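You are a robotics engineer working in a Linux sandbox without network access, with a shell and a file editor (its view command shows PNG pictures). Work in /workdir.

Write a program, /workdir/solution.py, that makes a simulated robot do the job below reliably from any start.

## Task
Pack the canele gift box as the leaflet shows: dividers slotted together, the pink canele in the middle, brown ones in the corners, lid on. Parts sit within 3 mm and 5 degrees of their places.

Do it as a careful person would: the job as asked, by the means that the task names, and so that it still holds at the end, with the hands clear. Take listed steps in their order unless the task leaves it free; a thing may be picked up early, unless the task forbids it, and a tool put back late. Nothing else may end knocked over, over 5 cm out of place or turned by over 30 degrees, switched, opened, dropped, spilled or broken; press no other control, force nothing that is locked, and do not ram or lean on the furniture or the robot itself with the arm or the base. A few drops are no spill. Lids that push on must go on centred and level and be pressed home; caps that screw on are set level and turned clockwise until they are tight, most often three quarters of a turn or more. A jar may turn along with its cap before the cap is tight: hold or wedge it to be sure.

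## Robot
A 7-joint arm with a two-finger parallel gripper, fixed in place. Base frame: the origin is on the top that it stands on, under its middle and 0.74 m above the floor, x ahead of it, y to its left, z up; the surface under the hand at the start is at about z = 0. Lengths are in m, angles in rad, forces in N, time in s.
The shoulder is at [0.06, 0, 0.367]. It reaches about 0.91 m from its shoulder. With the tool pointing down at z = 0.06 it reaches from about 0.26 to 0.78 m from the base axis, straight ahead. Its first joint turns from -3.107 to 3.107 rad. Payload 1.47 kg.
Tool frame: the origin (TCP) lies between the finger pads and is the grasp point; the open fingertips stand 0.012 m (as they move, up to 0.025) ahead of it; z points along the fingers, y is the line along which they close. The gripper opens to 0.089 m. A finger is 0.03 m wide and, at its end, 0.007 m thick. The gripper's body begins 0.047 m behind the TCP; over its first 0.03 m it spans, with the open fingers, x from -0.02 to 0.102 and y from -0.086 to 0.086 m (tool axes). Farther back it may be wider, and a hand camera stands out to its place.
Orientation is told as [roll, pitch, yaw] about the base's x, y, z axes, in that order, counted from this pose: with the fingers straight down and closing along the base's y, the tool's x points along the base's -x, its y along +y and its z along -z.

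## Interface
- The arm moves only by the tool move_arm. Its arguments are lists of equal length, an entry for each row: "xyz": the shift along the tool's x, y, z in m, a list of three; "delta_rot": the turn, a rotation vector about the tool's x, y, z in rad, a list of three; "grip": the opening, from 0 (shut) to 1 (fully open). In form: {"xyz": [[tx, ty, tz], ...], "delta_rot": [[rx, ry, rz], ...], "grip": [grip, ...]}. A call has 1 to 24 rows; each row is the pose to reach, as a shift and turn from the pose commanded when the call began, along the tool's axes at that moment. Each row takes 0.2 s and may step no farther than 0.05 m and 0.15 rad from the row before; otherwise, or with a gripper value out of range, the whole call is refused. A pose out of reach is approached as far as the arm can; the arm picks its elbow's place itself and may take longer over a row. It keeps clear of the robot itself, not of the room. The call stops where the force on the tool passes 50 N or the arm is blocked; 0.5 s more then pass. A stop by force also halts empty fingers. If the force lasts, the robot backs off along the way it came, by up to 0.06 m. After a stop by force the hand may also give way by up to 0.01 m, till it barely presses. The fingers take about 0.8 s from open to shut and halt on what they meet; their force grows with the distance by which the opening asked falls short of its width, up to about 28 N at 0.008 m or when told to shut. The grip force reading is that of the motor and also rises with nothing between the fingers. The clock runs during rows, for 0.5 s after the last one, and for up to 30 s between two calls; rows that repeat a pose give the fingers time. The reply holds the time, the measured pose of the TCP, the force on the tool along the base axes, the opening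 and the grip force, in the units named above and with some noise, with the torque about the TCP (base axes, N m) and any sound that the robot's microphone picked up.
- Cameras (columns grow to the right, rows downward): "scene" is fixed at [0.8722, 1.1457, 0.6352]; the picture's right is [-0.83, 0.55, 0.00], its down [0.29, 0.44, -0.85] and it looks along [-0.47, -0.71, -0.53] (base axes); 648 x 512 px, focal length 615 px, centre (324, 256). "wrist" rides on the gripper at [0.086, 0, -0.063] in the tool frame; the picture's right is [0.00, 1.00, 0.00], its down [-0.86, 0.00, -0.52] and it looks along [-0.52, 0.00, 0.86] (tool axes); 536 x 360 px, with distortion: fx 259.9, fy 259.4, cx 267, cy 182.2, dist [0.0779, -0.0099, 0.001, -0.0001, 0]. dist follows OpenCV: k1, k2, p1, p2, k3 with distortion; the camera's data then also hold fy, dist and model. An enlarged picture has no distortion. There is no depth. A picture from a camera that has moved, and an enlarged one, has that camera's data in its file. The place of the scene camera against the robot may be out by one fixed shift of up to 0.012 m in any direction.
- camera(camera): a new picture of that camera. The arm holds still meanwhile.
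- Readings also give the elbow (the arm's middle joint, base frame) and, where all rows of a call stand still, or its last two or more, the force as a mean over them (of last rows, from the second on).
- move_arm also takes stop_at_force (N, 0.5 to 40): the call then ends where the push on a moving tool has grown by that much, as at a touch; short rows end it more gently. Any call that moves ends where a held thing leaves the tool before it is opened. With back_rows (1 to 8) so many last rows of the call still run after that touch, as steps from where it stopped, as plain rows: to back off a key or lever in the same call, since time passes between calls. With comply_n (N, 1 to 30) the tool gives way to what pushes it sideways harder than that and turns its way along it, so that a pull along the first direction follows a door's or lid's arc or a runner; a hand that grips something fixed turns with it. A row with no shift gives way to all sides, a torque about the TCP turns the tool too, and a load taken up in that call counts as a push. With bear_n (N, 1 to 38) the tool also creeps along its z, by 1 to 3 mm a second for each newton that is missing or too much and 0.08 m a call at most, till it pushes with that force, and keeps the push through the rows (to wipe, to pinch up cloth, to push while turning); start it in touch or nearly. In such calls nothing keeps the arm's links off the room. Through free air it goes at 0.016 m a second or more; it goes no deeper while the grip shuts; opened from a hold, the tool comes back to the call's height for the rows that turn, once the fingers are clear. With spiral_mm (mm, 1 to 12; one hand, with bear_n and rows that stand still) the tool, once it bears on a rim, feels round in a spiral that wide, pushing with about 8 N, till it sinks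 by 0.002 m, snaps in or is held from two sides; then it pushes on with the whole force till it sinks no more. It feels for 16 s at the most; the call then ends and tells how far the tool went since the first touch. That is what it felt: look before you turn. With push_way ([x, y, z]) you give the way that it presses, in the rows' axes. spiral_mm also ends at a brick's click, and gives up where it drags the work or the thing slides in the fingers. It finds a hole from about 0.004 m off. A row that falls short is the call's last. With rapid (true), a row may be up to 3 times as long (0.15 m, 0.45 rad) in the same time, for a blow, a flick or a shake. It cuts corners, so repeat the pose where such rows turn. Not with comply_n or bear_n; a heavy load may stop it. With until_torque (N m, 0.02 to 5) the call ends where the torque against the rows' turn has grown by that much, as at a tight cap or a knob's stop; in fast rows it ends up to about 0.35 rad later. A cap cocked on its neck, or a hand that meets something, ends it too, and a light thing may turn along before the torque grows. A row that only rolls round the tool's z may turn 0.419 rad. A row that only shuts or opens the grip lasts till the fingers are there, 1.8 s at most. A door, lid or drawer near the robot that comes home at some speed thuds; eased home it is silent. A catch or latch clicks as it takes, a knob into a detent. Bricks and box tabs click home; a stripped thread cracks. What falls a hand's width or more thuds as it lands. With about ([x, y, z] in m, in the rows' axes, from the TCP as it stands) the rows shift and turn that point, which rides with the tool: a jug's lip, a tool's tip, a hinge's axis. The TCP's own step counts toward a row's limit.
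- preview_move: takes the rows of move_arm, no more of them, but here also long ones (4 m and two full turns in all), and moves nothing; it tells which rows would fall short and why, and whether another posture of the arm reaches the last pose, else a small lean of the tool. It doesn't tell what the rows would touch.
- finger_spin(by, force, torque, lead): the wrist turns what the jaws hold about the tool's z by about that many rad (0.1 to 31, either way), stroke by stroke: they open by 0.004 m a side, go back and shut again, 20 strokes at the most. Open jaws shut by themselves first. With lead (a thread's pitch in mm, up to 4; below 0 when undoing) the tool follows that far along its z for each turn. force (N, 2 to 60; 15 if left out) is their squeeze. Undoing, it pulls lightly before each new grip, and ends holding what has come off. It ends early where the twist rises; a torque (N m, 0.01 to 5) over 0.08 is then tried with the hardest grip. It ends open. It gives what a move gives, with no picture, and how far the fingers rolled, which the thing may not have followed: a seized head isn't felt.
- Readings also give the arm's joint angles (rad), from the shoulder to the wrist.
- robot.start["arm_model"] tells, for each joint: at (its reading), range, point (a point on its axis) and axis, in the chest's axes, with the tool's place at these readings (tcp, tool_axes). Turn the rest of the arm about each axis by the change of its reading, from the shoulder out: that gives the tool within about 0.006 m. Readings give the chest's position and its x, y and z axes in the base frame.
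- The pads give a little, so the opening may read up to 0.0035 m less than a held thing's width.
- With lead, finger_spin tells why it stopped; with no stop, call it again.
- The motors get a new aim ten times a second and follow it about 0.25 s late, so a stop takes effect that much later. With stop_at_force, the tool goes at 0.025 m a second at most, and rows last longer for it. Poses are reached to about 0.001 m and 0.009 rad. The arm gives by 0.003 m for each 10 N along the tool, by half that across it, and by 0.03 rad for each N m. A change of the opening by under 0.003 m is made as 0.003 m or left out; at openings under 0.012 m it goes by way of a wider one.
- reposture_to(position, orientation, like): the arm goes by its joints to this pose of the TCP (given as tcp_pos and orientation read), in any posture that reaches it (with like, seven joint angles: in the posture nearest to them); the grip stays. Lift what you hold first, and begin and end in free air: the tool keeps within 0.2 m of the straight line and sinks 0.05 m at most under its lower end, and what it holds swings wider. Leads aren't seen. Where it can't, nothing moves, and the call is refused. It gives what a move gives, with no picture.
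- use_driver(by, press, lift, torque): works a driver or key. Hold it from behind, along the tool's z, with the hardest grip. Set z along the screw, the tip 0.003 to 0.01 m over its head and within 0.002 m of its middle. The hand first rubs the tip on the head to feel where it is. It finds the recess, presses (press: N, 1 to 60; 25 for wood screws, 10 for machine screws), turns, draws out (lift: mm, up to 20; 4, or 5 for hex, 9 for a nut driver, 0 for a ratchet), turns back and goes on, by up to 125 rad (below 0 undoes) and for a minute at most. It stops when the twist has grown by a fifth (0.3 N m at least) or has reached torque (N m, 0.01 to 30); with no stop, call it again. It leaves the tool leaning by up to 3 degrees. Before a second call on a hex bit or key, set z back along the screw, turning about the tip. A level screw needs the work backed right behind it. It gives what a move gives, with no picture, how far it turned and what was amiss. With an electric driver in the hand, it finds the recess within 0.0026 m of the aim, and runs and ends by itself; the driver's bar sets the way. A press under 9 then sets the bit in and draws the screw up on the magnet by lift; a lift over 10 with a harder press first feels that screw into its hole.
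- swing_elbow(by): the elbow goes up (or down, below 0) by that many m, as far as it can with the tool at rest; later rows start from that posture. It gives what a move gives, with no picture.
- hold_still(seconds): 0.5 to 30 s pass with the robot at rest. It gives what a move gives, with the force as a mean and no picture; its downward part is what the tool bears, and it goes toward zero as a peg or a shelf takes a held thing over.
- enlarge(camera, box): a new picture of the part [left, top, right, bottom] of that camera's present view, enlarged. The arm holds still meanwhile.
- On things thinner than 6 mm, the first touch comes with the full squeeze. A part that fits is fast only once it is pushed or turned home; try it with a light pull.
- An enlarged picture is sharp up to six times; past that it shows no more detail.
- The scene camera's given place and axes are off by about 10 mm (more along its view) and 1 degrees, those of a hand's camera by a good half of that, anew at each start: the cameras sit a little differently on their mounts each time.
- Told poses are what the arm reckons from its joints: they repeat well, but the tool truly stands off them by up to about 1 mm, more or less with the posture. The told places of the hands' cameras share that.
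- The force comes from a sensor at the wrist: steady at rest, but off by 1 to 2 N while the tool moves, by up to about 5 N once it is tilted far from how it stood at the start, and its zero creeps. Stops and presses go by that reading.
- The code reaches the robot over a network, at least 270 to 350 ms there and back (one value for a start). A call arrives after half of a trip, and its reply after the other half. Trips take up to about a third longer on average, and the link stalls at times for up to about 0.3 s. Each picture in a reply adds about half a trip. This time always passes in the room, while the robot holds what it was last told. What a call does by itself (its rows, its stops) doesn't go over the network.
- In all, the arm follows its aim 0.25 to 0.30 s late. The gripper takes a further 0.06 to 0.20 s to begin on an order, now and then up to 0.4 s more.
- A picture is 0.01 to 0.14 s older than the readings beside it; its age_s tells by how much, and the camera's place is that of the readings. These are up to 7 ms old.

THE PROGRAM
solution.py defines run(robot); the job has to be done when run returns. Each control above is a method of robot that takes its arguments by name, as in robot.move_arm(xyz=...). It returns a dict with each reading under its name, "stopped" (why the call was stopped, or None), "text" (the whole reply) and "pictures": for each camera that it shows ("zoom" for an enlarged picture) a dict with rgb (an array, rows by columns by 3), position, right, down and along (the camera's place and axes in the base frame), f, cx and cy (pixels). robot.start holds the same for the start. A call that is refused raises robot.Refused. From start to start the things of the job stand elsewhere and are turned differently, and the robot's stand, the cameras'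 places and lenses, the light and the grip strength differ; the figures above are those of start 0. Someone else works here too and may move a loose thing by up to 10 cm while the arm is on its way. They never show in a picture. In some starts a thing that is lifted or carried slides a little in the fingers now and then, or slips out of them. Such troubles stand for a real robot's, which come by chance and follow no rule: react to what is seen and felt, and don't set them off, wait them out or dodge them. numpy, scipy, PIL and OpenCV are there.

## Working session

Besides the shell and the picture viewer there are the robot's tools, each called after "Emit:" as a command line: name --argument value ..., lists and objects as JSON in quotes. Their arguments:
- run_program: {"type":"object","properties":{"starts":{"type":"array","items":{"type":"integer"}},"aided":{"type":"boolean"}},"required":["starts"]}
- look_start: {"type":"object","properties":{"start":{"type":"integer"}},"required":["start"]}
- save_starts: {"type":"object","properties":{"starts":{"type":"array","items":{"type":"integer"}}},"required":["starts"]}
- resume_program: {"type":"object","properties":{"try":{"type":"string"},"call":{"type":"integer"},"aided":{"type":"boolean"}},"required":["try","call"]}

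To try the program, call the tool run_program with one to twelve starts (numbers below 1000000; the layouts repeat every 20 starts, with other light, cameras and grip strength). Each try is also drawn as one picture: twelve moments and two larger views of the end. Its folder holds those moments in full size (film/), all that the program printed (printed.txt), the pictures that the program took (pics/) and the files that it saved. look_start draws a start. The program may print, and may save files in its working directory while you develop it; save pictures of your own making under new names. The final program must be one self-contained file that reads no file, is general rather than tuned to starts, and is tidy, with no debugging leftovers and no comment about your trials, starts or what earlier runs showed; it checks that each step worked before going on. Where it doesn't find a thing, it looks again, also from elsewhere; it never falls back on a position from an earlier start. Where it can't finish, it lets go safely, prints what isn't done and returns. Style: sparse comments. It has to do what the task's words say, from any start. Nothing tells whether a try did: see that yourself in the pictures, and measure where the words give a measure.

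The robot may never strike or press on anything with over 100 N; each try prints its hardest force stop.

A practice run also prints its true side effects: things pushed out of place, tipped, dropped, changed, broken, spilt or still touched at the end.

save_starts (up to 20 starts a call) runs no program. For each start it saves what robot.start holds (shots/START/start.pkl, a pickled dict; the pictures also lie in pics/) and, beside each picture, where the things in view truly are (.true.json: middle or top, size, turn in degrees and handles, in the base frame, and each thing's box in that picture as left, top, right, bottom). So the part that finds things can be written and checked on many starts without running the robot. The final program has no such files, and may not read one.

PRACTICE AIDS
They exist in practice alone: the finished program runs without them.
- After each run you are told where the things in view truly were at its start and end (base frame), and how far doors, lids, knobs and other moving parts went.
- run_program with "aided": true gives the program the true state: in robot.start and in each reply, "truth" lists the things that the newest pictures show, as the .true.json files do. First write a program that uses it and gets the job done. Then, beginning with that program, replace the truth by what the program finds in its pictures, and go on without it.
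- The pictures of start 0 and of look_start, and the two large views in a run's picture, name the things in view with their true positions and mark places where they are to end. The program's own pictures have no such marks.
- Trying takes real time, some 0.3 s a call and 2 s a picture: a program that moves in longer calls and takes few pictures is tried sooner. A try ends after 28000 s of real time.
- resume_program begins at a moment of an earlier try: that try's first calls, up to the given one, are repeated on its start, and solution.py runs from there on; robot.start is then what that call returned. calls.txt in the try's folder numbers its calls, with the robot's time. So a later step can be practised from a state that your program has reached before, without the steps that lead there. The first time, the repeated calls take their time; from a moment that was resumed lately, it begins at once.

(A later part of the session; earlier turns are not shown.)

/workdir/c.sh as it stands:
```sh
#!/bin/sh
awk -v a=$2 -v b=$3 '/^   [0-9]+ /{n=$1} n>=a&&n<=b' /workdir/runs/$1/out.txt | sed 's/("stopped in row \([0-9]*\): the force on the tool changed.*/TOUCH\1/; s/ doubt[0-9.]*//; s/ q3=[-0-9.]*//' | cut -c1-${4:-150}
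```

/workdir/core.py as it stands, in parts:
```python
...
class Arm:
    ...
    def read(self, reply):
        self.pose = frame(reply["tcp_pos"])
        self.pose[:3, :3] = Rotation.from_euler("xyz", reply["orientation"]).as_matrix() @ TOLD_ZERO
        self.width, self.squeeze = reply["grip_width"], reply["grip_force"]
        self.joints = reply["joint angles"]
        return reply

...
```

Emit:
run_program --starts '[31,41,22,23,26,38,39,28]' --aided true

```text
start 31: the program ran to its end; ended at 524 s after 317 calls; force stops 0; side effects: bite berry on the floor; picture: runs/028_start31/film.png
truly, at the start (base frame, m): paulownia box middle [0.402, 0.385, 0.016], turned 95.0 degrees; box divider middle [0.386, 0.53, 0.023], turned 173.0 degrees; box divider middle [0.39, 0.564, 0.023], turned 173.0 degrees; box divider middle [0.394, 0.598, 0.023], turned 173.0 degrees; box divider middle [0.398, 0.632, 0.023], turned 173.0 degrees; plain canele middle [0.325, 0.055, 0.029], turned 90.0 degrees; plain canele middle [0.325, 0.13, 0.029], turned 107.0 degrees; plain canele middle [0.325, 0.205, 0.029], turned 124.0 degrees; plain canele middle [0.4, 0.055, 0.029], turned 141.0 degrees; matcha canele middle [0.4, 0.13, 0.029], turned 158.0 degrees; matcha canele middle [0.4, 0.205, 0.029], turned 175.0 degrees; matcha canele middle [0.456, -0.023, 0.017], turned 165.0 degrees; matcha canele middle [0.475, 0.13, 0.029], turned -151.0 degrees; berry canele middle [0.475, 0.205, 0.029], turned -134.0 degrees; wooden box lid middle [0.407, 0.77, 0.036], turned 92.0 degrees; canele board middle [0.4, 0.13, 0.005], turned 90.0 degrees
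truly, at the end (base frame, m): paulownia box middle [0.403, 0.386, 0.016], turned 94.0 degrees; box divider middle [0.43, 0.388, 0.019], turned -85.0 degrees; box divider middle [0.376, 0.384, 0.019], turned -85.0 degrees; box divider middle [0.405, 0.359, 0.019], turned -176.0 degrees; box divider middle [0.4, 0.413, 0.019], turned -176.0 degrees; plain canele middle [0.325, 0.055, 0.029], turned 90.0 degrees; plain canele middle [0.325, 0.13, 0.029], turned 107.0 degrees; plain canele middle [0.325, 0.205, 0.029], turned 124.0 degrees; plain canele middle [0.4, 0.055, 0.029], turned 141.0 degrees; matcha canele middle [0.4, 0.13, 0.029], turned 158.0 degrees; matcha canele middle [0.437, 0.176, 0.029], turned 176.0 degrees; matcha canele middle [0.456, -0.023, 0.017], turned 165.0 degrees; matcha canele middle [0.475, 0.13, 0.029], turned -151.0 degrees; wooden box lid middle [0.407, 0.77, 0.036], turned 92.0 degrees; divider board middle [0.391, 0.579, 0.01], turned 83.0 degrees; canele box leaflet middle [0.159, 0.408, 0.133], turned 88.0 degrees
DROP 106 9 11
T 106 pack_canele the move was stopped: the held thing left the tool (injected)
T 164 pack_canele the pink canele is no longer there
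T 196 pack_canele no canele is to be seen
T 226 pack_canele no canele is to be seen
T 256 pack_canele no canele is to be seen
T 286 pack_canele no canele is to be seen
T 316 pack_canele no canele is to be seen
Stopped, as no canele is to be seen. Not done: a pink canele, a green canele, a green canele, a green canele, a green canele, a brown canele, a brown canele, a brown canele, a brown canele, the check of the caneles, the lid.
off  calls 317

start 41: the program ran to its end; ended at 886 s after 513 calls; force stops 0; side effects: none; picture: runs/028_start41/film.png
truly, at the start (base frame, m): paulownia box middle [0.405, 0.373, 0.016], turned 83.0 degrees; box divider middle [0.414, 0.523, 0.023], turned -174.0 degrees; box divider middle [0.41, 0.557, 0.023], turned -174.0 degrees; box divider middle [0.407, 0.591, 0.023], turned -174.0 degrees; box divider middle [0.403, 0.625, 0.023], turned -174.0 degrees; plain canele middle [0.33, 0.045, 0.029], turned 21.0 degrees; plain canele middle [0.325, 0.13, 0.029], turned 107.0 degrees; plain canele middle [0.325, 0.205, 0.029], turned 124.0 degrees; plain canele middle [0.4, 0.055, 0.029], turned 141.0 degrees; matcha canele middle [0.4, 0.13, 0.029], turned 158.0 degrees; matcha canele middle [0.4, 0.205, 0.029], turned 175.0 degrees; matcha canele middle [0.475, 0.055, 0.029], turned -168.0 degrees; matcha canele middle [0.475, 0.13, 0.029], turned -151.0 degrees; berry canele middle [0.475, 0.205, 0.029], turned -134.0 degrees; wooden box lid middle [0.396, 0.768, 0.036], turned 178.0 degrees; canele box leaflet middle [0.158, 0.382, 0.133], turned 89.0 degrees
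truly, at the end (base frame, m): paulownia box middle [0.406, 0.372, 0.016], turned 84.0 degrees; wooden box lid middle [0.405, 0.373, 0.042], turned 84.0 degrees; canele box leaflet middle [0.158, 0.382, 0.133], turned 89.0 degrees; divider board middle [0.408, 0.572, 0.01], turned 95.0 degrees; canele board middle [0.4, 0.13, 0.005], turned 90.0 degrees
DROP 138 3 13
T 138 pack_canele the move was stopped: the held thing left the tool (injected)
DROP 161 9 12
T 161 pack_canele the move was stopped: the held thing left the tool (injected)
T 250 pack_canele the move was stopped: stopped in row 6: the held thing left the tool; the commanded pose is now the measured one
DROP 322 9 16
T 322 pack_canele the move was stopped: the held thing left the tool (injected)
The gift box is packed.
off 0.8 0.8 0.6 0.6 0.6 0.6 0.6 0.9 1.1 calls 513

start 22: the program ran to its end; ended at 1078 s after 601 calls; force stops 0; side effects: none; picture: runs/028_start22/film.png
truly, at the start (base frame, m): paulownia box middle [0.405, 0.371, 0.016], turned 90.0 degrees; box divider middle [0.42, 0.529, 0.023], turned -178.0 degrees; box divider middle [0.419, 0.563, 0.023], turned -178.0 degrees; box divider middle [0.418, 0.597, 0.023], turned -178.0 degrees; box divider middle [0.417, 0.631, 0.023], turned -178.0 degrees; plain canele middle [0.325, 0.055, 0.029], turned 90.0 degrees; plain canele middle [0.325, 0.13, 0.029], turned 107.0 degrees; plain canele middle [0.325, 0.205, 0.029], turned 124.0 degrees; plain canele middle [0.4, 0.055, 0.029], turned 141.0 degrees; matcha canele middle [0.4, 0.13, 0.029], turned 158.0 degrees; matcha canele middle [0.4, 0.205, 0.029], turned 175.0 degrees; matcha canele middle [0.443, -0.017, 0.019], turned -98.0 degrees; matcha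 canele middle [0.475, 0.13, 0.029], turned -151.0 degrees; berry canele middle [0.475, 0.205, 0.029], turned -134.0 degrees; wooden box lid middle [0.312, 0.791, 0.036], turned -15.0 degrees; canele board middle [0.4, 0.13, 0.005], turned 90.0 degrees
truly, at the end (base frame, m): paulownia box middle [0.405, 0.367, 0.016], turned 90.0 degrees; wooden box lid middle [0.405, 0.367, 0.042], turned 0.0 degrees; canele box leaflet middle [0.16, 0.402, 0.133], turned 88.0 degrees; divider board middle [0.418, 0.58, 0.01], turned 92.0 degrees; canele board middle [0.4, 0.13, 0.005], turned 90.0 degrees
DROP 142 11 13
T 142 pack_canele the move was stopped: the held thing left the tool (injected)
DROP 185 8 13
T 185 pack_canele the move was stopped: the held thing left the tool (injected)
DROP 275 12 15
T 275 pack_canele the move was stopped: the held thing left the tool (injected)
T 298 move_canele the move was stopped: stopped in row 6: the held thing left the tool; the commanded pose is now the measured one
T 298 pack_canele the move was stopped: stopped in row 6: the held thing left the tool; the commanded pose is now the measured one
T 387 pack_canele the move was stopped: stopped in row 8: the held thing left the tool; the commanded pose is now the measured one
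The gift box is packed.
off 1.0 1.0 1.0 0.8 0.8 0.6 0.6 0.6 0.5 calls 601

start 23: the program ran to its end; ended at 864 s after 509 calls; force stops 0; side effects: none; picture: runs/028_start23/film.png
truly, at the start (base frame, m): paulownia box middle [0.392, 0.363, 0.016], turned 92.0 degrees; box divider middle [0.4, 0.524, 0.023], turned -180.0 degrees; box divider middle [0.4, 0.558, 0.023], turned -180.0 degrees; box divider middle [0.4, 0.592, 0.023], turned -180.0 degrees; box divider middle [0.4, 0.626, 0.023], turned -180.0 degrees; plain canele middle [0.325, 0.055, 0.029], turned 90.0 degrees; plain canele middle [0.325, 0.13, 0.029], turned 107.0 degrees; plain canele middle [0.325, 0.205, 0.029], turned 124.0 degrees; plain canele middle [0.4, 0.055, 0.029], turned 141.0 degrees; matcha canele middle [0.4, 0.13, 0.029], turned 158.0 degrees; matcha canele middle [0.4, 0.205, 0.029], turned 175.0 degrees; matcha canele middle [0.467, 0.019, 0.029], turned 25.0 degrees; matcha canele middle [0.475, 0.13, 0.029], turned -151.0 degrees; berry canele middle [0.475, 0.205, 0.029], turned -134.0 degrees; wooden box lid middle [0.351, 0.786, 0.036], turned -166.0 degrees; canele box leaflet middle [0.158, 0.421, 0.133], turned 90.0 degrees
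truly, at the end (base frame, m): paulownia box middle [0.392, 0.363, 0.016], turned 93.0 degrees; wooden box lid middle [0.391, 0.363, 0.042], turned -177.0 degrees; canele box leaflet middle [0.158, 0.421, 0.133], turned 90.0 degrees; divider board middle [0.4, 0.573, 0.01], turned 90.0 degrees; canele board middle [0.4, 0.13, 0.005], turned 90.0 degrees
DROP 155 1 15
T 155 pack_canele the move was stopped: the held thing left the tool (injected)
DROP 177 3 14
T 177 pack_canele the move was stopped: the held thing left the tool (injected)
DROP 199 14 21
T 199 pack_canele the move was stopped: the held thing left the tool (injected)
The gift box is packed.
off 0.8 1.4 0.7 0.8 1.3 1.1 1.4 0.9 1.1 calls 508

start 26: the program ran to its end; ended at 366 s after 205 calls; force stops 0; side effects: none; picture: runs/028_start26/film.png
truly, at the start (base frame, m): paulownia box middle [0.368, -0.415, 0.016], turned -1.0 degrees; box divider middle [0.524, -0.4, 0.023], turned 90.0 degrees; box divider middle [0.558, -0.4, 0.023], turned 90.0 degrees; box divider middle [0.592, -0.4, 0.023], turned 90.0 degrees; box divider middle [0.626, -0.4, 0.023], turned 90.0 degrees; plain canele middle [0.055, -0.325, 0.029], turned 0.0 degrees; plain canele middle [0.13, -0.325, 0.029], turned 17.0 degrees; plain canele middle [0.205, -0.325, 0.029], turned 34.0 degrees; plain canele middle [0.055, -0.4, 0.029], turned 51.0 degrees; matcha canele middle [0.13, -0.4, 0.029], turned 68.0 degrees; matcha canele middle [0.205, -0.4, 0.029], turned 85.0 degrees; matcha canele middle [0.055, -0.475, 0.029], turned 102.0 degrees; matcha canele middle [0.13, -0.475, 0.029], turned 119.0 degrees; berry canele middle [0.205, -0.475, 0.029], turned 136.0 degrees; wooden box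 lid middle [0.753, -0.341, 0.036], turned -88.0 degrees; canele box leaflet middle [0.322, -0.159, 0.133], turned -1.0 degrees
truly, at the end (base frame, m): paulownia box middle [0.37, -0.418, 0.016], turned -1.0 degrees; box divider middle [0.369, -0.445, 0.019], turned 179.0 degrees; box divider middle [0.371, -0.391, 0.019], turned 179.0 degrees; box divider middle [0.343, -0.418, 0.019], turned 89.0 degrees; box divider middle [0.467, -0.434, 0.013], turned 89.0 degrees; plain canele middle [0.055, -0.325, 0.029], turned 0.0 degrees; plain canele middle [0.13, -0.325, 0.029], turned 17.0 degrees; plain canele middle [0.205, -0.325, 0.029], turned 34.0 degrees; plain canele middle [0.055, -0.4, 0.029], turned 51.0 degrees; matcha canele middle [0.13, -0.4, 0.029], turned 68.0 degrees; matcha canele middle [0.205, -0.4, 0.029], turned 85.0 degrees; matcha canele middle [0.055, -0.475, 0.029], turned 102.0 degrees; matcha canele middle [0.13, -0.475, 0.029], turned 119.0 degrees; berry canele middle [0.205, -0.475, 0.029], turned 136.0 degrees; wooden box lid middle [0.753, -0.341, 0.036], turned -88.0 degrees; divider board middle [0.574, -0.4, 0.01], turned 0.0 degrees
T 92 pack_divider the move was stopped: stopped in row 4: the held thing left the tool; the commanded pose is now the measured one
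T 107 pack_divider the move was stopped: stopped in row 12: the held thing left the tool; the commanded pose is now the measured one
T 120 pack_divider the fingers met something beside the divider
T 130 pack_divider the fingers met something beside the divider
T 140 pack_divider the fingers met something beside the divider
T 172 pack_divider the fingers met something beside the divider
T 203 pack_divider the fingers met something beside the divider
Stopped, as the fingers met something beside the divider. Not done: a red divider, a pink canele, a green canele, a green canele, a green canele, a green canele, a brown canele, a brown canele, a brown canele, a brown canele, the check of the caneles, the lid.
off  calls 205

start 38: the program ran to its end; ended at 1037 s after 580 calls; force stops 0; side effects: none; picture: runs/028_start38/film.png
truly, at the start (base frame, m): paulownia box middle [0.285, 0.379, 0.016], turned 77.0 degrees; box divider middle [0.294, 0.539, 0.023], turned -174.0 degrees; box divider middle [0.29, 0.573, 0.023], turned -174.0 degrees; box divider middle [0.287, 0.607, 0.023], turned -174.0 degrees; box divider middle [0.283, 0.641, 0.023], turned -174.0 degrees; plain canele middle [0.234, 0.035, 0.029], turned -57.0 degrees; plain canele middle [0.225, 0.13, 0.029], turned 107.0 degrees; plain canele middle [0.225, 0.205, 0.029], turned 124.0 degrees; plain canele middle [0.3, 0.055, 0.029], turned 141.0 degrees; matcha canele middle [0.3, 0.13, 0.029], turned 158.0 degrees; matcha canele middle [0.3, 0.205, 0.029], turned 175.0 degrees; matcha canele middle [0.367, 0.001, 0.024], turned -130.0 degrees; matcha canele middle [0.375, 0.13, 0.029], turned -151.0 degrees; berry canele middle [0.375, 0.205, 0.029], turned -134.0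 degrees; wooden box lid middle [0.298, 0.784, 0.036], turned 90.0 degrees; canele box leaflet middle [0.061, 0.431, 0.133], turned 91.0 degrees
truly, at the end (base frame, m): paulownia box middle [0.284, 0.379, 0.016], turned 77.0 degrees; wooden box lid middle [0.284, 0.379, 0.042], turned 77.0 degrees; canele box leaflet middle [0.052, 0.435, 0.133], turned 89.0 degrees; divider board middle [0.288, 0.589, 0.01], turned 95.0 degrees; canele board middle [0.3, 0.13, 0.005], turned 90.0 degrees
DROP 152 10 15
T 152 pack_canele the move was stopped: the held thing left the tool (injected)
DROP 218 6 16
T 218 pack_canele the move was stopped: the held thing left the tool (injected)
DROP 242 10 10
T 242 pack_canele the move was stopped: the held thing left the tool (injected)
T 423 pack_canele the brown canele is not clearly seen
The gift box is packed.
off 0.5 1.1 1.0 1.2 1.2 1.1 0.5 0.5 0.5 calls 580

start 39: the program ran to its end; ended at 1257 s after 694 calls; force stops 0; side effects: none; picture: runs/028_start39/film.png
truly, at the start (base frame, m): paulownia box middle [0.326, 0.382, 0.016], turned 99.0 degrees; box divider middle [0.276, 0.535, 0.023], turned -177.0 degrees; box divider middle [0.274, 0.569, 0.023], turned -177.0 degrees; box divider middle [0.272, 0.603, 0.023], turned -177.0 degrees; box divider middle [0.27, 0.637, 0.023], turned -177.0 degrees; plain canele middle [0.225, 0.055, 0.029], turned 90.0 degrees; plain canele middle [0.225, 0.13, 0.029], turned 107.0 degrees; plain canele middle [0.225, 0.205, 0.029], turned 124.0 degrees; plain canele middle [0.3, 0.055, 0.029], turned 141.0 degrees; matcha canele middle [0.3, 0.13, 0.029], turned 158.0 degrees; matcha canele middle [0.3, 0.205, 0.029], turned 175.0 degrees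; matcha canele middle [0.367, 0.02, 0.029], turned 115.0 degrees; matcha canele middle [0.375, 0.13, 0.029], turned -151.0 degrees; berry canele middle [0.375, 0.205, 0.029], turned -134.0 degrees; wooden box lid middle [0.227, 0.786, 0.036], turned 95.0 degrees; canele board middle [0.3, 0.13, 0.005], turned 90.0 degrees
truly, at the end (base frame, m): paulownia box middle [0.32, 0.38, 0.016], turned 98.0 degrees; wooden box lid middle [0.319, 0.38, 0.042], turned 8.0 degrees; canele box leaflet middle [0.061, 0.431, 0.133], turned 91.0 degrees; divider board middle [0.273, 0.585, 0.01], turned 93.0 degrees; canele board middle [0.3, 0.13, 0.005], turned 90.0 degrees
T 25 pack_divider the move was stopped: stopped in row 4: the held thing left the tool; the commanded pose is now the measured one
DROP 177 9 17
T 177 pack_canele the move was stopped: the held thing left the tool (injected)
DROP 265 15 16
T 265 pack_canele the move was stopped: the held thing left the tool (injected)
T 286 move_canele the fingers met something beside the canele
T 286 pack_canele the fingers met something beside the canele
T 308 move_canele the fingers met something beside the canele
T 308 pack_canele the fingers met something beside the canele
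T 332 move_canele the move was stopped: stopped in row 4: the held thing left the tool; the commanded pose is now the measured one
T 332 pack_canele the move was stopped: stopped in row 4: the held thing left the tool; the commanded pose is now the measured one
DROP 410 11 20
T 410 pack_canele the move was stopped: the held thing left the tool (injected)
T 529 pack_canele the brown canele is not clearly seen
The gift box is packed.
off 1.2 0.6 1.5 1.0 2.1 1.1 1.0 0.5 2.1 calls 694

start 28: the program ran to its end; ended at 865 s after 509 calls; force stops 0; side effects: none; picture: runs/028_start28/film.png
truly, at the start (base frame, m): paulownia box middle [0.463, 0.316, 0.016], turned 91.0 degrees; box divider middle [0.462, 0.474, 0.023], turned 179.0 degrees; box divider middle [0.463, 0.508, 0.023], turned 179.0 degrees; box divider middle [0.463, 0.542, 0.023], turned 179.0 degrees; box divider middle [0.463, 0.576, 0.023], turned 179.0 degrees; plain canele middle [0.375, 0.005, 0.029], turned 90.0 degrees; plain canele middle [0.375, 0.08, 0.029], turned 107.0 degrees; plain canele middle [0.375, 0.155, 0.029], turned 124.0 degrees; plain canele middle [0.45, 0.005, 0.029], turned 141.0 degrees; matcha canele middle [0.45, 0.08, 0.029], turned 158.0 degrees; matcha canele middle [0.46, 0.166, 0.029], turned 45.0 degrees; matcha canele middle [0.525, 0.005, 0.029], turned -168.0 degrees; matcha canele middle [0.525, 0.08, 0.029], turned -151.0 degrees; berry canele middle [0.525, 0.155, 0.029], turned -134.0 degrees; wooden box lid middle [0.409, 0.735, 0.036], turned -174.0 degrees; canele board middle [0.45, 0.08, 0.005], turned 90.0 degrees
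truly, at the end (base frame, m): paulownia box middle [0.463, 0.317, 0.016], turned 92.0 degrees; wooden box lid middle [0.462, 0.317, 0.042], turned -178.0 degrees; canele box leaflet middle [0.217, 0.326, 0.133], turned 89.0 degrees; divider board middle [0.463, 0.525, 0.01], turned 89.0 degrees; canele board middle [0.45, 0.08, 0.005], turned 90.0 degrees
DROP 134 1 12
T 134 pack_canele the move was stopped: the held thing left the tool (injected)
DROP 157 4 18
T 157 pack_canele the move was stopped: the held thing left the tool (injected)
DROP 228 6 9
T 228 pack_canele the move was stopped: the held thing left the tool (injected)
T 266 pack_canele the green canele is not clearly seen
The gift box is packed.
off 1.2 0.8 0.6 1.1 0.7 0.8 0.8 1.0 0.5 calls 509
```

```bash
cd /workdir && ./c.sh 028_start31 100 166 190 | grep -v "fit#.*box" | head -130
```

```text
   101 move t187 [475.  206.3  77.2] F[-0.1, 0.2, -0.1] w43.2/43.0 g0.0 q=0.5,0.2,2.3,-0.2,0.4,0.5 e0.60  
   102 move t189 [475.4 205.2  60.9] F[-0.1, 0.2, 0.2] w43.2/43.0 g0.0 q=0.5,0.1,2.2,-0.2,0.4,0.5 e0.60 touch3 
   103 move t191 [475.3 205.4  61. ] F[0.0, 0.4, 0.5] w31.2/29.1 g5.2 q=0.5,0.1,2.2,-0.2,0.4,0.5 e0.60  
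   104 move t192 [474.8 205.5 110. ] F[0.0, 0.2, -0.5] w31.2/29.1 g5.2 q=0.4,0.2,2.3,-0.1,0.5,0.5 e0.62  
   105 move t194 [450.6 324.4 111.4] F[0.0, 0.1, 0.4] w29.3/43.2 g0.1 q=0.5,0.2,2.1,-0.2,0.6,0.7 e0.60  ('stopped in row 7: the held thing left the tool; the commanded pose is now the measur
   106 move t196 [450.7 324.1 111.1] F[0.0, 0.2, -0.1] w29.3/29.1 g0.0 q=0.5,0.2,2.1,-0.2,0.6,0.7 e0.60  
INJECTED drop row 9 of 11
TROUBLE pack_canele the move was stopped: the held thing left the tool (injected) call 106
   107 move t197 [450.7 324.1 111.1] F[0.0, 0.1, -0.1] w41.3/41.3 g0.1 q=0.5,0.2,2.1,-0.2,0.6,0.7 e0.60  
   108 move t198 [450.5 324.2 119.4] F[0.0, 0.4, 0.2] w41.3/41.3 g0.0 q=0.5,0.2,2.1,-0.2,0.6,0.7 e0.60  
   109 hold t200 [450.8 324.4 119.6] F[-0.1, 0.1, 0.0] w41.3/-1.0 g0.1 q=0.5,0.2,2.1,-0.2,0.6,0.7 e0.60  
STEP pack_canele
   110 move t202 [344.1 398.  107. ] F[-0.5, 0.6, -0.2] w44.0/43.0 g0.2 q=0.4,-0.1,2.2,-0.7,0.5,1.8 e0.61  
   112 move t206 [343.2 383.2 190.5] F[-0.6, 0.3, 0.0] w88.7/88.8 g0.1 q=0.1,-0.1,2.4,-0.6,0.5,1.4 e0.65  
   114 move t207 [342.2 382.2 191.5] F[-0.5, 0.2, -0.1] w88.7/88.8 g0.2 q=0.1,-0.1,2.4,-0.6,0.5,1.4 e0.65  
   116 move t210 [437.4 202.1 255.4] F[-0.5, 0.4, 0.0] w88.7/88.8 g0.0 q=-0.2,-0.3,2.5,-0.3,0.6,0.7 e0.66  
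   118 move t212 [411.2 305.  110.3] F[-0.4, 0.5, -0.2] w43.2/43.0 g0.2 q=0.4,-0.2,2.3,-0.7,0.4,1.8 e0.62  
   120 move t215 [451.6 276.8 101.7] F[0.4, 0.8, 0.1] w43.2/43.0 g0.1 q=0.5,0.3,2.0,-0.1,0.8,0.5 e0.59  
     fit#121 locate_canele can-pink [467.3 280.1 4.8 y0.0 t3.8] d[ 0.7 -0.2 -1.3] m0.35 n22 err [ 0.1 -3.8  3.3] tyaw -167.0 ttilt 82
     fit#121 locate_canele can-pink [466.2 280.4 10.0 y0.0 t0.0] d[-0.5  0.1  0. ] m0.29 n18 err [ 0.2 -3.6  8.5] tyaw -167.0 ttilt 82
   122 move t218 [465.3 277.9 115. ] F[0.1, 0.4, -0.2] w43.2/43.0 g0.0 q=0.5,0.4,2.0,-0.4,0.9,-0.3 e0.59  
   123 repo t220 [465.5 277.9 115. ] F[0.0, 0.7, -0.2] w43.2/-1.0 g0.0 q=0.5,0.0,2.0,-0.1,0.8,-0.4 e0.60  
   LOCATED [466.8 266.4 16.9 y2.2 t76.3] m0.86 ('err', array([0.1, 0.4, 1.3]), 'true', [0.466, 0.284, 0.02], 'tilt', 82)
STEP move_canele pink
   125 move t224 [466.6 284.   96.5] F[0.0, 0.2, 0.1] w43.2/43.0 g0.0 q=0.5,-0.1,2.1,0.1,0.5,0.5 e0.60  
   126 move t228 [466.1 284.5  57.4] F[0.0, 0.0, 0.1] w43.2/43.0 g0.0 q=0.6,-0.1,2.1,0.1,0.4,0.5 e0.58 touch3 
   127 move t230 [466.  284.7  55.7] F[-0.3, -0.1, 0.7] w43.2/43.0 g0.1 q=0.6,-0.1,2.1,0.1,0.4,0.5 e0.58 touch3 
   128 move t231 [466.2 285.   56.2] F[-0.3, 1.6, 2.3] w36.0/33.1 g5.8 q=0.6,-0.1,2.1,0.1,0.4,0.5 e0.58  
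   129 move t233 [466.1 284.  126.2] F[-0.2, 0.2, -0.5] w35.5/33.1 g5.5 q=0.4,-0.1,2.1,0.1,0.6,0.5 e0.62  
   130 move t236 [566.9 349.4 139.1] F[-0.2, 0.3, -0.2] w35.5/33.1 g5.7 q=0.7,-0.1,1.6,0.1,0.8,0.5 e0.55  
   131 move t237 [566.4 349.8 119.3] F[-0.2, 0.3, -0.1] w35.5/33.1 g5.6 q=0.8,-0.1,1.6,0.1,0.8,0.5 e0.55  
   132 move t239 [566.6 350.5  79.1] F[-0.2, 0.2, -0.3] w35.5/33.1 g5.3 q=0.8,-0.1,1.6,0.1,0.7,0.5 e0.53  
   133 move t241 [566.8 350.1  64. ] F[0.0, 0.4, -0.7] w35.5/33.1 g5.9 q=0.9,-0.1,1.6,0.1,0.7,0.5 e0.52 touch3 
   134 move t243 [566.3 349.6  58.3] F[-0.2, 0.4, -0.2] w35.5/33.1 g5.8 q=0.9,-0.1,1.6,0.1,0.7,0.5 e0.52 touch2.5 
   135 move t244 [566.5 349.7  58.6] F[-0.2, 0.4, 0.0] w41.3/41.0 g0.1 q=0.9,-0.1,1.6,0.1,0.7,0.5 e0.52  
   136 move t246 [566.2 349.5  79.4] F[-0.1, 0.2, -0.1] w41.3/41.0 g0.0 q=0.8,-0.1,1.6,0.1,0.7,0.5 e0.53  
   137 move t248 [565.7 349.7 118.5] F[-0.3, 0.3, 0.0] w41.3/41.0 g0.1 q=0.8,-0.1,1.6,0.1,0.8,0.5 e0.55  
   138 move t249 [566.4 350.1 138.9] F[-0.5, 0.5, -0.2] w41.3/41.0 g0.2 q=0.7,-0.1,1.6,0.1,0.9,0.5 e0.55  
   139 move t250 [508.6 337.4 112.4] F[-1.2, 1.2, -0.3] w41.3/43.0 g0.0 q=0.6,-0.4,2.1,-0.1,0.2,0.8 e0.59  
   140 repo t252 [507.9 337.6 111.2] F[-0.6, 0.4, 0.0] w41.3/-1.0 g0.1 q=0.5,-0.0,2.1,-0.7,0.3,1.2 e0.59  
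   142 move t254 [550.4 354.8 101.5] F[0.2, 0.3, -0.1] w41.3/43.0 g0.0 q=0.9,0.3,1.4,-0.2,1.1,0.6 e0.51  
   143 repo t256 [551.9 354.7 102.1] F[0.0, 0.5, 0.1] w41.3/-1.0 g0.0 q=0.9,0.0,1.4,0.1,1.1,0.5 e0.51  
     fit#144 locate_canele can-pink [573.5 351.7 18.7 y0.2 t10.4] d[ 6.4 -1.3  7.7] m0.39 n29 err [ 3.2  1.4 19.9] tyaw 179.0 ttilt 94
     fit#144 locate_canele can-pink [566.7 352.9 10.0 y0.0 t0.0] d[-0.4 -0.   0. ] m0.34 n21 err [-0.3  1.9 11.5] tyaw 179.0 ttilt 94
   145 move t259 [565.7 350.3 119.9] F[-0.1, 0.6, -0.2] w41.3/43.0 g0.1 q=0.9,0.1,1.3,-0.2,1.1,-0.4 e0.51  
   LOCATED [567.1 334.0 17.1 y-0.8 t84.9] m0.80 ('err', array([0.3, 1.4, 1.7]), 'true', [0.567, 0.351, 0.017], 'tilt', 94)
STEP move_canele pink
   147 move t262 [567.  381.6  70.9] F[0.0, 0.9, -0.2] w41.3/43.0 g0.0 q=1.1,0.1,1.0,-0.4,1.3,-0.7 e0.44  
   148 move t266 [567.6 382.1  32.4] F[0.2, 0.9, -0.3] w41.3/43.0 g0.1 q=1.2,0.1,1.0,-0.4,1.2,-0.7 e0.42 touch3 
   149 move t267 [568.  382.2  31. ] F[0.0, 1.0, 0.1] w41.3/43.0 g0.0 q=1.2,0.1,1.0,-0.4,1.2,-0.7 e0.42 touch3 
   150 move t269 [568.  382.1  30.6] F[0.3, 0.9, 0.1] w31.2/29.1 g4.4 q=1.2,0.1,1.0,-0.4,1.2,-0.7 e0.42  
   151 move t271 [567.4 381.4 100.1] F[0.2, 1.0, -0.6] w31.2/29.1 g3.7 q=1.1,0.1,1.0,-0.4,1.3,-0.7 e0.46  
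   152 move t276 [602.3 365.7 124.3] F[-0.4, 0.1, -0.3] w31.2/29.1 g4.2 q=1.0,-0.0,1.2,0.1,1.1,0.7 e0.49  
   153 move t280 [623. 355. 136.] F[-0.2, 0.2, -0.2] w31.2/29.1 g4.2 q=0.9,-0.2,1.3,0.2,1.0,1.6 e0.51  
   154 move t282 [622.8 355.6 116.9] F[-0.4, 2.2, -0.5] w31.2/29.1 g4.5 q=1.2,-0.5,0.9,-0.2,1.3,1.9 e0.42  
   155 repo t284 [623.2 355.2 117.2] F[-0.1, 1.8, -0.6] w31.2/-1.0 g4.6 q=1.2,-0.0,0.9,-0.6,1.4,2.1 e0.43  
   156 move t286 [622.5 355.   75.7] F[-0.2, 1.9, -0.7] w31.2/29.1 g4.3 q=1.3,-0.0,0.8,-0.6,1.3,2.1 e0.40  
   157 move t288 [622.7 355.5  61. ] F[-0.1, 1.8, -0.6] w31.2/29.1 g4.1 q=1.3,-0.0,0.8,-0.6,1.3,2.1 e0.39 touch3 
   158 move t290 [622.8 355.8  58.3] F[-0.2, 1.7, 0.2] w31.2/29.1 g4.3 q=1.3,-0.0,0.8,-0.6,1.3,2.1 e0.39 touch2.5 TOUCH8
   159 move t291 [622.8 355.8  58.2] F[-0.1, 1.7, -0.3] w40.8/41.0 g0.0 q=1.3,-0.0,0.8,-0.6,1.3,2.1 e0.39  
   160 move t293 [622.7 355.3  76.5] F[-0.2, 1.7, -0.5] w40.8/41.0 g0.0 q=1.3,-0.0,0.8,-0.6,1.3,2.1 e0.40  (None, ['heard: thud'])
   161 move t294 [622.5 354.8 116.9] F[-0.1, 1.4, -0.5] w40.8/41.0 g0.0 q=1.2,-0.0,0.9,-0.6,1.4,2.1 e0.43  
   162 move t296 [623.3 355.2 136.3] F[-0.2, -0.1, 0.1] w40.8/41.0 g0.2 q=0.9,0.3,1.2,-0.2,1.0,1.8 e0.50  
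   163 move t300 [560.1 358.6 111.8] F[-0.4, 0.2, -0.2] w44.0/43.0 g0.0 q=0.7,0.3,1.9,-0.8,0.4,1.2 e0.56  
   LOCATE failed, best 0
TROUBLE pack_canele the pink canele is no longer there call 164
   165 move t301 [559.7 358.9 111.5] F[-0.6, 0.2, 0.3] w56.0/56.0 g0.1 q=0.7,0.3,1.9,-0.8,0.4,1.2 e0.56  
   166 move t302 [559.5 359.  119.9] F[-0.5, 0.1, 0.2] w56.0/56.0 g0.0 q=0.7,0.3,1.9,-0.8,0.5,1.2 e0.57  
STEP pack_canele
```

View /workdir/runs/028_start31/film.png

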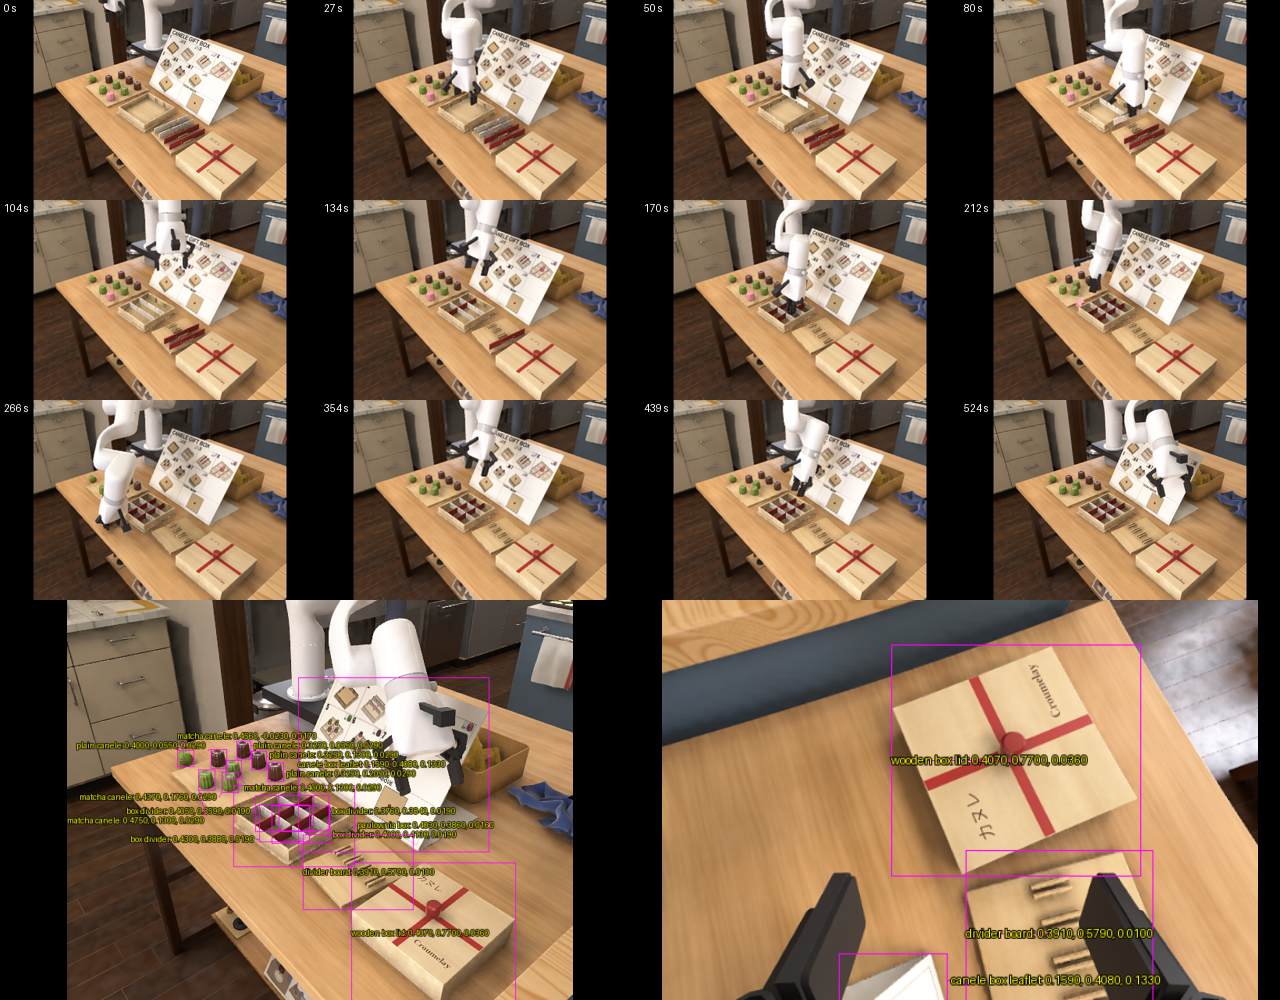

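```bash
cd /workdir && for s in 41 22 23 38 39 28; do echo "== $s"; python - <<EOF
import re
L=open('/workdir/runs/028_start$s/out.txt').read().split('\n')
mx=0; me=1
for l in L:
    m=re.match(r'   (\d+) \w+ t\d+ .*? F\[(.*?)\].* e([0-9.]+)',l)
    if m:
        F=sum(float(v)**2 for v in m[2].split(','))**.5; e=float(m[3])
        if F>mx and not 'touch8' in l: mx,ml=F,m[1]
        if e<me: me,el=e,m[1]
print('maxF',round(mx,1),ml,'min elbow',me,el)
EOF
grep -E "STEP move_canele|LOCATED.*t([1-9][0-9]|1[0-9][0-9])\.|LOCATE failed|thud" runs/028_start$s/out.txt | cut -c1-170; done; grep -h "hardest" runs/028_*/printed.txt | head
```

```text
== 41
maxF 2.6 211 min elbow 0.37 498
   LOCATED [474.1 427.8 44.0 y0.0 t178.7] m0.89 ('err', array([ 0.8, -0.9,  0.5]), 'true', [0.473, 0.429, 0.025], 'tilt', 180)
STEP move_canele green
   LOCATED [471.3 210.6 27.3 y23.9 t89.3] m0.79 ('err', array([ 0. , -0.2,  0.5]), 'true', [0.479, 0.194, 0.027], 'tilt', 94)
STEP move_canele green
== 22
maxF 2.8 297 min elbow 0.38 586
STEP move_canele green
   LOCATED [453.6 339.0 24.0 y2.9 t88.0] m0.88 ('err', array([ 0.6, -0.4,  1.6]), 'true', [0.454, 0.321, 0.023], 'tilt', 94)
STEP move_canele green
   LOCATED [475.0 202.3 27.2 y-7.3 t85.9] m0.88 ('err', array([0.8, 0.6, 1.5]), 'true', [0.492, 0.197, 0.027], 'tilt', 94)
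STEP move_canele green
   LOCATED [456.6 324.1 23.9 y3.1 t85.8] m0.74 ('err', array([ 0.6, -0.3,  2.3]), 'true', [0.457, 0.306, 0.023], 'tilt', 94)
STEP move_canele green
   LOCATED [454.9 324.1 25.1 y3.9 t90.0] m0.83 ('err', array([ 1.1, -0.3,  1.1]), 'true', [0.455, 0.306, 0.024], 'tilt', 94)
STEP move_canele green
   LOCATED [400.0 205.3 28.0 y1.9 t89.0] m0.86 ('err', array([ 0.6, -0.2,  1.4]), 'true', [0.4, 0.187, 0.027], 'tilt', 94)
STEP move_canele green
== 23
maxF 2.3 341 min elbow 0.37 493
== 38
maxF 3.1 330 min elbow 0.4 564
STEP move_canele green
   LOCATED [309.8 370.5 37.0 y5.9 t28.6] m0.51 ('err', array([0.4, 0.5, 3.3]), 'true', [0.318, 0.368, 0.05], 'tilt', 37)
STEP move_canele green
   LOCATED [367.2 7.2 6.6 y-3.6 t22.1] m0.95 ('err', array([ 0.2, -0.7, -0.3]), 'true', [0.367, 0.001, 0.024], 'tilt', 22)
STEP move_canele green
STEP move_canele brown
   LOCATE failed, best 0.24
STEP move_canele brown
== 39
maxF 5.0 109 min elbow 0.42 678
   LOCATED [447.1 263.4 18.0 y8.4 t88.7] m0.80 ('err', array([ 1.4, -0.3,  0.4]), 'true', [0.443, 0.282, 0.018], 'tilt', 94)
STEP move_canele green
   LOCATED [297.6 204.4 27.0 y7.3 t87.7] m0.81 ('err', array([ 1.2, -0.3,  0.7]), 'true', [0.294, 0.223, 0.027], 'tilt', 94)
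STEP move_canele green
   LOCATED [356.3 376.1 16.2 y-1.5 t10.9] m0.62 ('err', array([ -6.2,  -1.7, -14.6]), 'true', [0.364, 0.381, 0.049], 'tilt', 36)
STEP move_canele green
   LOCATED [359.3 378.9 45.8 y88.1 t165.0] m0.59 ('err', array([ -8. ,   2.1, -21. ]), 'true', [0.365, 0.381, 0.049], 'tilt', 38)
STEP move_canele green
   LOCATED [358.5 380.2 45.1 y-2.2 t164.4] m0.52 ('err', array([ -7.5,  -4.3, -20.7]), 'true', [0.364, 0.38, 0.048], 'tilt', 42)
STEP move_canele green
STEP move_canele green
STEP move_canele brown
   LOCATE failed, best 0.24
STEP move_canele brown
== 28
maxF 2.9 250 min elbow 0.4 494
   LOCATED [480.2 267.1 24.8 y176.6 t90.8] m0.72 ('err', array([ 0.8, -0.7,  1.5]), 'true', [0.461, 0.27, 0.023], 'tilt', 94)
STEP move_canele green
   LOCATE failed, best 0.44144144144144143
   LOCATED [525.1 3.8 28.4 y0.2 t89.8] m0.76 ('err', array([ 0. , -0.7,  1.5]), 'true', [0.525, 0.023, 0.027], 'tilt', 94)
STEP move_canele green
```

```bash
cd /workdir && ./c.sh 028_start26 86 135 190 | grep -v "fit#.*box"
```

```text
   87 move t172 [ 624.2 -413.4   98. ] F[0.0, 0.2, -0.2] w18.5/18.0 g0.0 q=1.1,0.0,1.0,-0.0,1.1,0.9 e0.44  
     fit#88 fetch_divider div-red [625.1 -402.3 10.0 y-90.1 t0.0] d[0.  0.5 0. ] m0.85 n44 err [-0.9 -2.3  0. ] tyaw 90.0 ttilt 0
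     end_on -1.6
   89 move t174 [ 624.7 -401.7   66. ] F[0.3, -0.1, -0.3] w18.5/18.0 g0.1 q=1.2,0.0,1.0,-0.0,1.0,1.0 e0.44  
   90 move t176 [ 625.7 -402.1   47.4] F[-0.2, 0.5, -0.1] w18.5/18.0 g0.2 q=1.2,0.0,1.0,-0.0,1.0,1.0 e0.43 touch5 
   91 move t177 [ 625.5 -402.    47.2] F[-0.1, 0.2, 0.1] w2.9/0.0 g24.7 q=1.2,0.0,1.0,-0.0,1.0,1.0 e0.43  
   92 move t179 [ 624.8 -401.3   89.3] F[0.0, 0.2, -0.3] w0.0/0.0 g22.5 q=1.1,0.0,1.0,-0.0,1.0,1.0 e0.45  ('stopped in row 4: the held thing left the tool; the commanded pose is now the meas
TROUBLE pack_divider the move was stopped: stopped in row 4: the held thing left the tool; the commanded pose is now the measured one call 92
   93 move t180 [ 624.7 -401.2   89. ] F[-0.1, 0.2, -0.2] w12.0/12.0 g0.0 q=1.1,0.0,1.0,-0.0,1.0,1.0 e0.45  
   94 move t182 [ 624.6 -401.   119.8] F[-0.2, 0.1, -0.5] w12.0/12.0 g0.1 q=1.0,0.0,1.0,-0.0,1.1,1.0 e0.47  
STEP pack_divider red
   95 move t184 [ 367.5 -355.3  192. ] F[-0.2, 0.2, -0.1] w88.9/88.8 g0.0 q=0.1,-0.4,2.4,-0.5,0.4,1.3 e0.65  
   96 repo t186 [ 367.7 -357.1  191.6] F[-0.1, 0.1, 0.1] w88.9/-1.0 g0.0 q=0.1,-0.1,2.4,-0.6,0.4,1.3 e0.65  
     fit#97 divider_sits div-red [394.3 -416.5 6.0 y-90.7 t0.0] d[0. 0. 0.] m0.00 n0 err [26.3 26.5 -0. ] tyaw 179.0 ttilt 0
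   98 move t189 [ 565.9 -357.4  247.6] F[0.2, 0.2, 0.2] w88.9/88.8 g0.1 q=0.4,0.3,2.0,-0.2,0.4,0.2 e0.62  
   99 repo t191 [ 565.7 -359.2  247.6] F[-0.2, 0.1, 0.2] w88.9/-1.0 g0.1 q=0.4,-0.0,2.0,0.0,0.4,-0.0 e0.62  
   101 move t194 [ 624.4 -414.3   98.9] F[-0.3, 0.4, -0.1] w18.5/18.0 g0.0 q=1.1,-0.2,1.0,0.2,1.1,0.9 e0.44  
     fit#102 fetch_divider div-red [625.0 -403.7 10.0 y-90.7 t0.0] d[ 0. -0.  0.] m0.85 n44 err [-1.  -3.7  0. ] tyaw 89.0 ttilt 0
     end_on -2.6
   103 move t197 [ 625.1 -402.4   68. ] F[-0.1, 0.3, 0.0] w18.5/18.0 g0.1 q=1.2,-0.2,1.0,0.2,1.0,0.9 e0.44  
   104 move t200 [ 624.8 -401.2   47. ] F[0.0, 0.1, -0.1] w18.5/18.0 g0.1 q=1.2,-0.2,1.0,0.2,1.0,0.9 e0.43 touch5 
   105 move t202 [ 625.2 -401.2   47.4] F[-0.2, -0.1, 0.0] w2.9/0.0 g25.1 q=1.2,-0.2,1.0,0.2,1.0,0.9 e0.43  
   106 move t203 [ 624.6 -401.8   89.8] F[-0.2, 0.0, -0.4] w2.9/0.0 g24.8 q=1.1,-0.2,1.0,0.2,1.0,0.9 e0.45  
   107 move t206 [ 414.3 -438.3  103.5] F[-0.1, 0.2, -0.1] w0.0/0.0 g20.5 q=0.6,-0.2,1.8,0.2,0.7,0.5 e0.57  ('stopped in row 12: the held thing left the tool; the commanded pose is now the m
TROUBLE pack_divider the move was stopped: stopped in row 12: the held thing left the tool; the commanded pose is now the measured one call 107
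   108 move t208 [ 414.3 -438.2  103.3] F[-0.1, 0.2, 0.0] w12.0/12.0 g0.1 q=0.6,-0.2,1.8,0.2,0.7,0.5 e0.57  
   109 move t209 [ 414.3 -438.1  119.8] F[-0.5, 0.5, -0.3] w12.0/12.0 g0.0 q=0.6,-0.2,1.8,0.2,0.7,0.6 e0.58  
STEP pack_divider red
   110 move t211 [ 365.5 -357.1  191.1] F[0.0, -0.2, -0.1] w88.9/88.8 g0.0 q=0.1,-0.6,2.4,-0.5,0.4,1.2 e0.65  
   111 repo t212 [ 368.  -356.6  191.6] F[-0.3, 0.2, 0.1] w88.9/-1.0 g0.0 q=0.1,-0.0,2.4,-0.6,0.4,1.3 e0.65  
     fit#112 divider_sits div-red [394.4 -416.6 6.0 y-90.7 t0.0] d[ 0. -0.  0.] m0.00 n0 err [26.4 26.4  0. ] tyaw 179.0 ttilt 0
   113 move t216 [ 565.6 -359.7  247.7] F[-0.4, 0.1, 0.0] w88.9/88.8 g0.0 q=0.4,0.3,2.0,-0.2,0.4,0.2 e0.62  
   115 move t219 [ 473.  -447.7   99.3] F[-0.1, 0.2, -0.2] w17.9/18.0 g0.0 q=0.8,0.1,1.6,-0.1,0.8,0.8 e0.54  
     fit#116 fetch_divider div-red [466.5 -440.1 10.0 y-90.7 t0.0] d[ 0.  -1.1  0. ] m0.73 n38 err [-0.5 -6.1 10. ] tyaw 89.0 ttilt 0
     end_on -4.2
   117 move t221 [ 466.7 -448.7   98.2] F[-0.1, 0.3, 0.0] w17.9/18.0 g0.1 q=0.8,0.1,1.6,-0.1,0.8,0.8 e0.54  
     fit#118 fetch_divider div-red [466.2 -440.4 10.0 y-90.7 t0.0] d[ 0.  -0.3  0. ] m0.73 n38 err [-0.8 -6.4 10. ] tyaw 89.0 ttilt 0
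     end_on -4.4
   119 move t223 [ 465.8 -436.6   66.4] F[-0.3, 0.2, -0.1] w17.9/18.0 g0.1 q=0.8,0.1,1.7,-0.1,0.7,0.8 e0.53  
   120 move t225 [ 466.3 -437.4   57.1] F[-0.2, -0.1, 0.7] w17.9/18.0 g0.0 q=0.8,0.1,1.7,-0.1,0.7,0.8 e0.53 touch5 TOUCH5
TROUBLE pack_divider the fingers met something beside the divider call 120
   121 move t226 [ 466.4 -437.1   57. ] F[0.0, 0.3, -0.1] w29.9/29.9 g0.0 q=0.8,0.1,1.7,-0.1,0.7,0.8 e0.53  
   122 move t228 [ 465.8 -436.   119.7] F[-0.1, 0.2, -0.1] w29.9/29.9 g0.1 q=0.7,0.1,1.7,-0.1,0.8,0.8 e0.56  
STEP pack_divider red
   123 move t230 [ 368.  -356.2  191.7] F[-0.4, 0.0, -0.2] w88.9/88.8 g0.1 q=0.1,-0.2,2.4,-0.6,0.4,1.3 e0.65  
     fit#124 divider_sits div-red [394.8 -417.1 6.0 y-90.8 t0.0] d[0. 0. 0.] m0.00 n0 err [26.8 25.9 -0. ] tyaw 179.0 ttilt 0
   125 move t232 [ 467.  -399.9  255.7] F[-0.2, 0.3, -0.2] w88.9/88.8 g0.0 q=0.3,-0.1,1.9,-0.2,0.8,1.0 e0.63  
   127 move t234 [ 467.6 -451.2   99.5] F[-0.1, -0.4, 0.5] w18.5/18.0 g0.1 q=0.8,0.0,1.6,-0.0,0.8,0.8 e0.54  
     fit#128 fetch_divider div-red [465.9 -440.5 10.0 y-90.7 t0.0] d[ 0.  -0.4  0. ] m0.67 n35 err [-1.1 -6.5 10. ] tyaw 89.0 ttilt 0
     end_on -4.6
   129 move t236 [ 466.  -437.2   68.3] F[-0.3, 0.5, 0.0] w18.5/18.0 g0.0 q=0.8,0.0,1.7,-0.0,0.7,0.8 e0.53  
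   130 move t238 [ 466.1 -436.7   57.2] F[-0.1, -0.1, 0.5] w18.5/18.0 g0.1 q=0.8,0.0,1.7,-0.0,0.7,0.8 e0.53 touch5 TOUCH5
TROUBLE pack_divider the fingers met something beside the divider call 130
   131 move t239 [ 465.9 -436.4   57.1] F[-0.2, 0.3, -0.1] w30.4/30.5 g0.1 q=0.8,0.0,1.7,-0.0,0.6,0.8 e0.53  
   132 move t241 [ 465.3 -436.6  119.6] F[-0.2, 0.3, -0.1] w30.4/30.5 g0.1 q=0.7,0.0,1.7,-0.0,0.8,0.8 e0.56  
STEP pack_divider red
   133 move t243 [ 368.1 -357.7  192. ] F[-0.1, 0.2, 0.1] w88.9/88.8 g0.0 q=0.1,-0.3,2.4,-0.6,0.4,1.3 e0.65  
     fit#134 divider_sits div-red [395.2 -417.8 6.0 y-90.8 t0.0] d[0. 0. 0.] m0.00 n0 err [27.2 26.2  0. ] tyaw 179.0 ttilt 0
   135 move t245 [ 466.3 -400.1  254.9] F[-0.2, 0.3, 0.5] w88.9/88.8 g0.1 q=0.3,-0.2,1.9,-0.2,0.8,1.0 e0.63  
```

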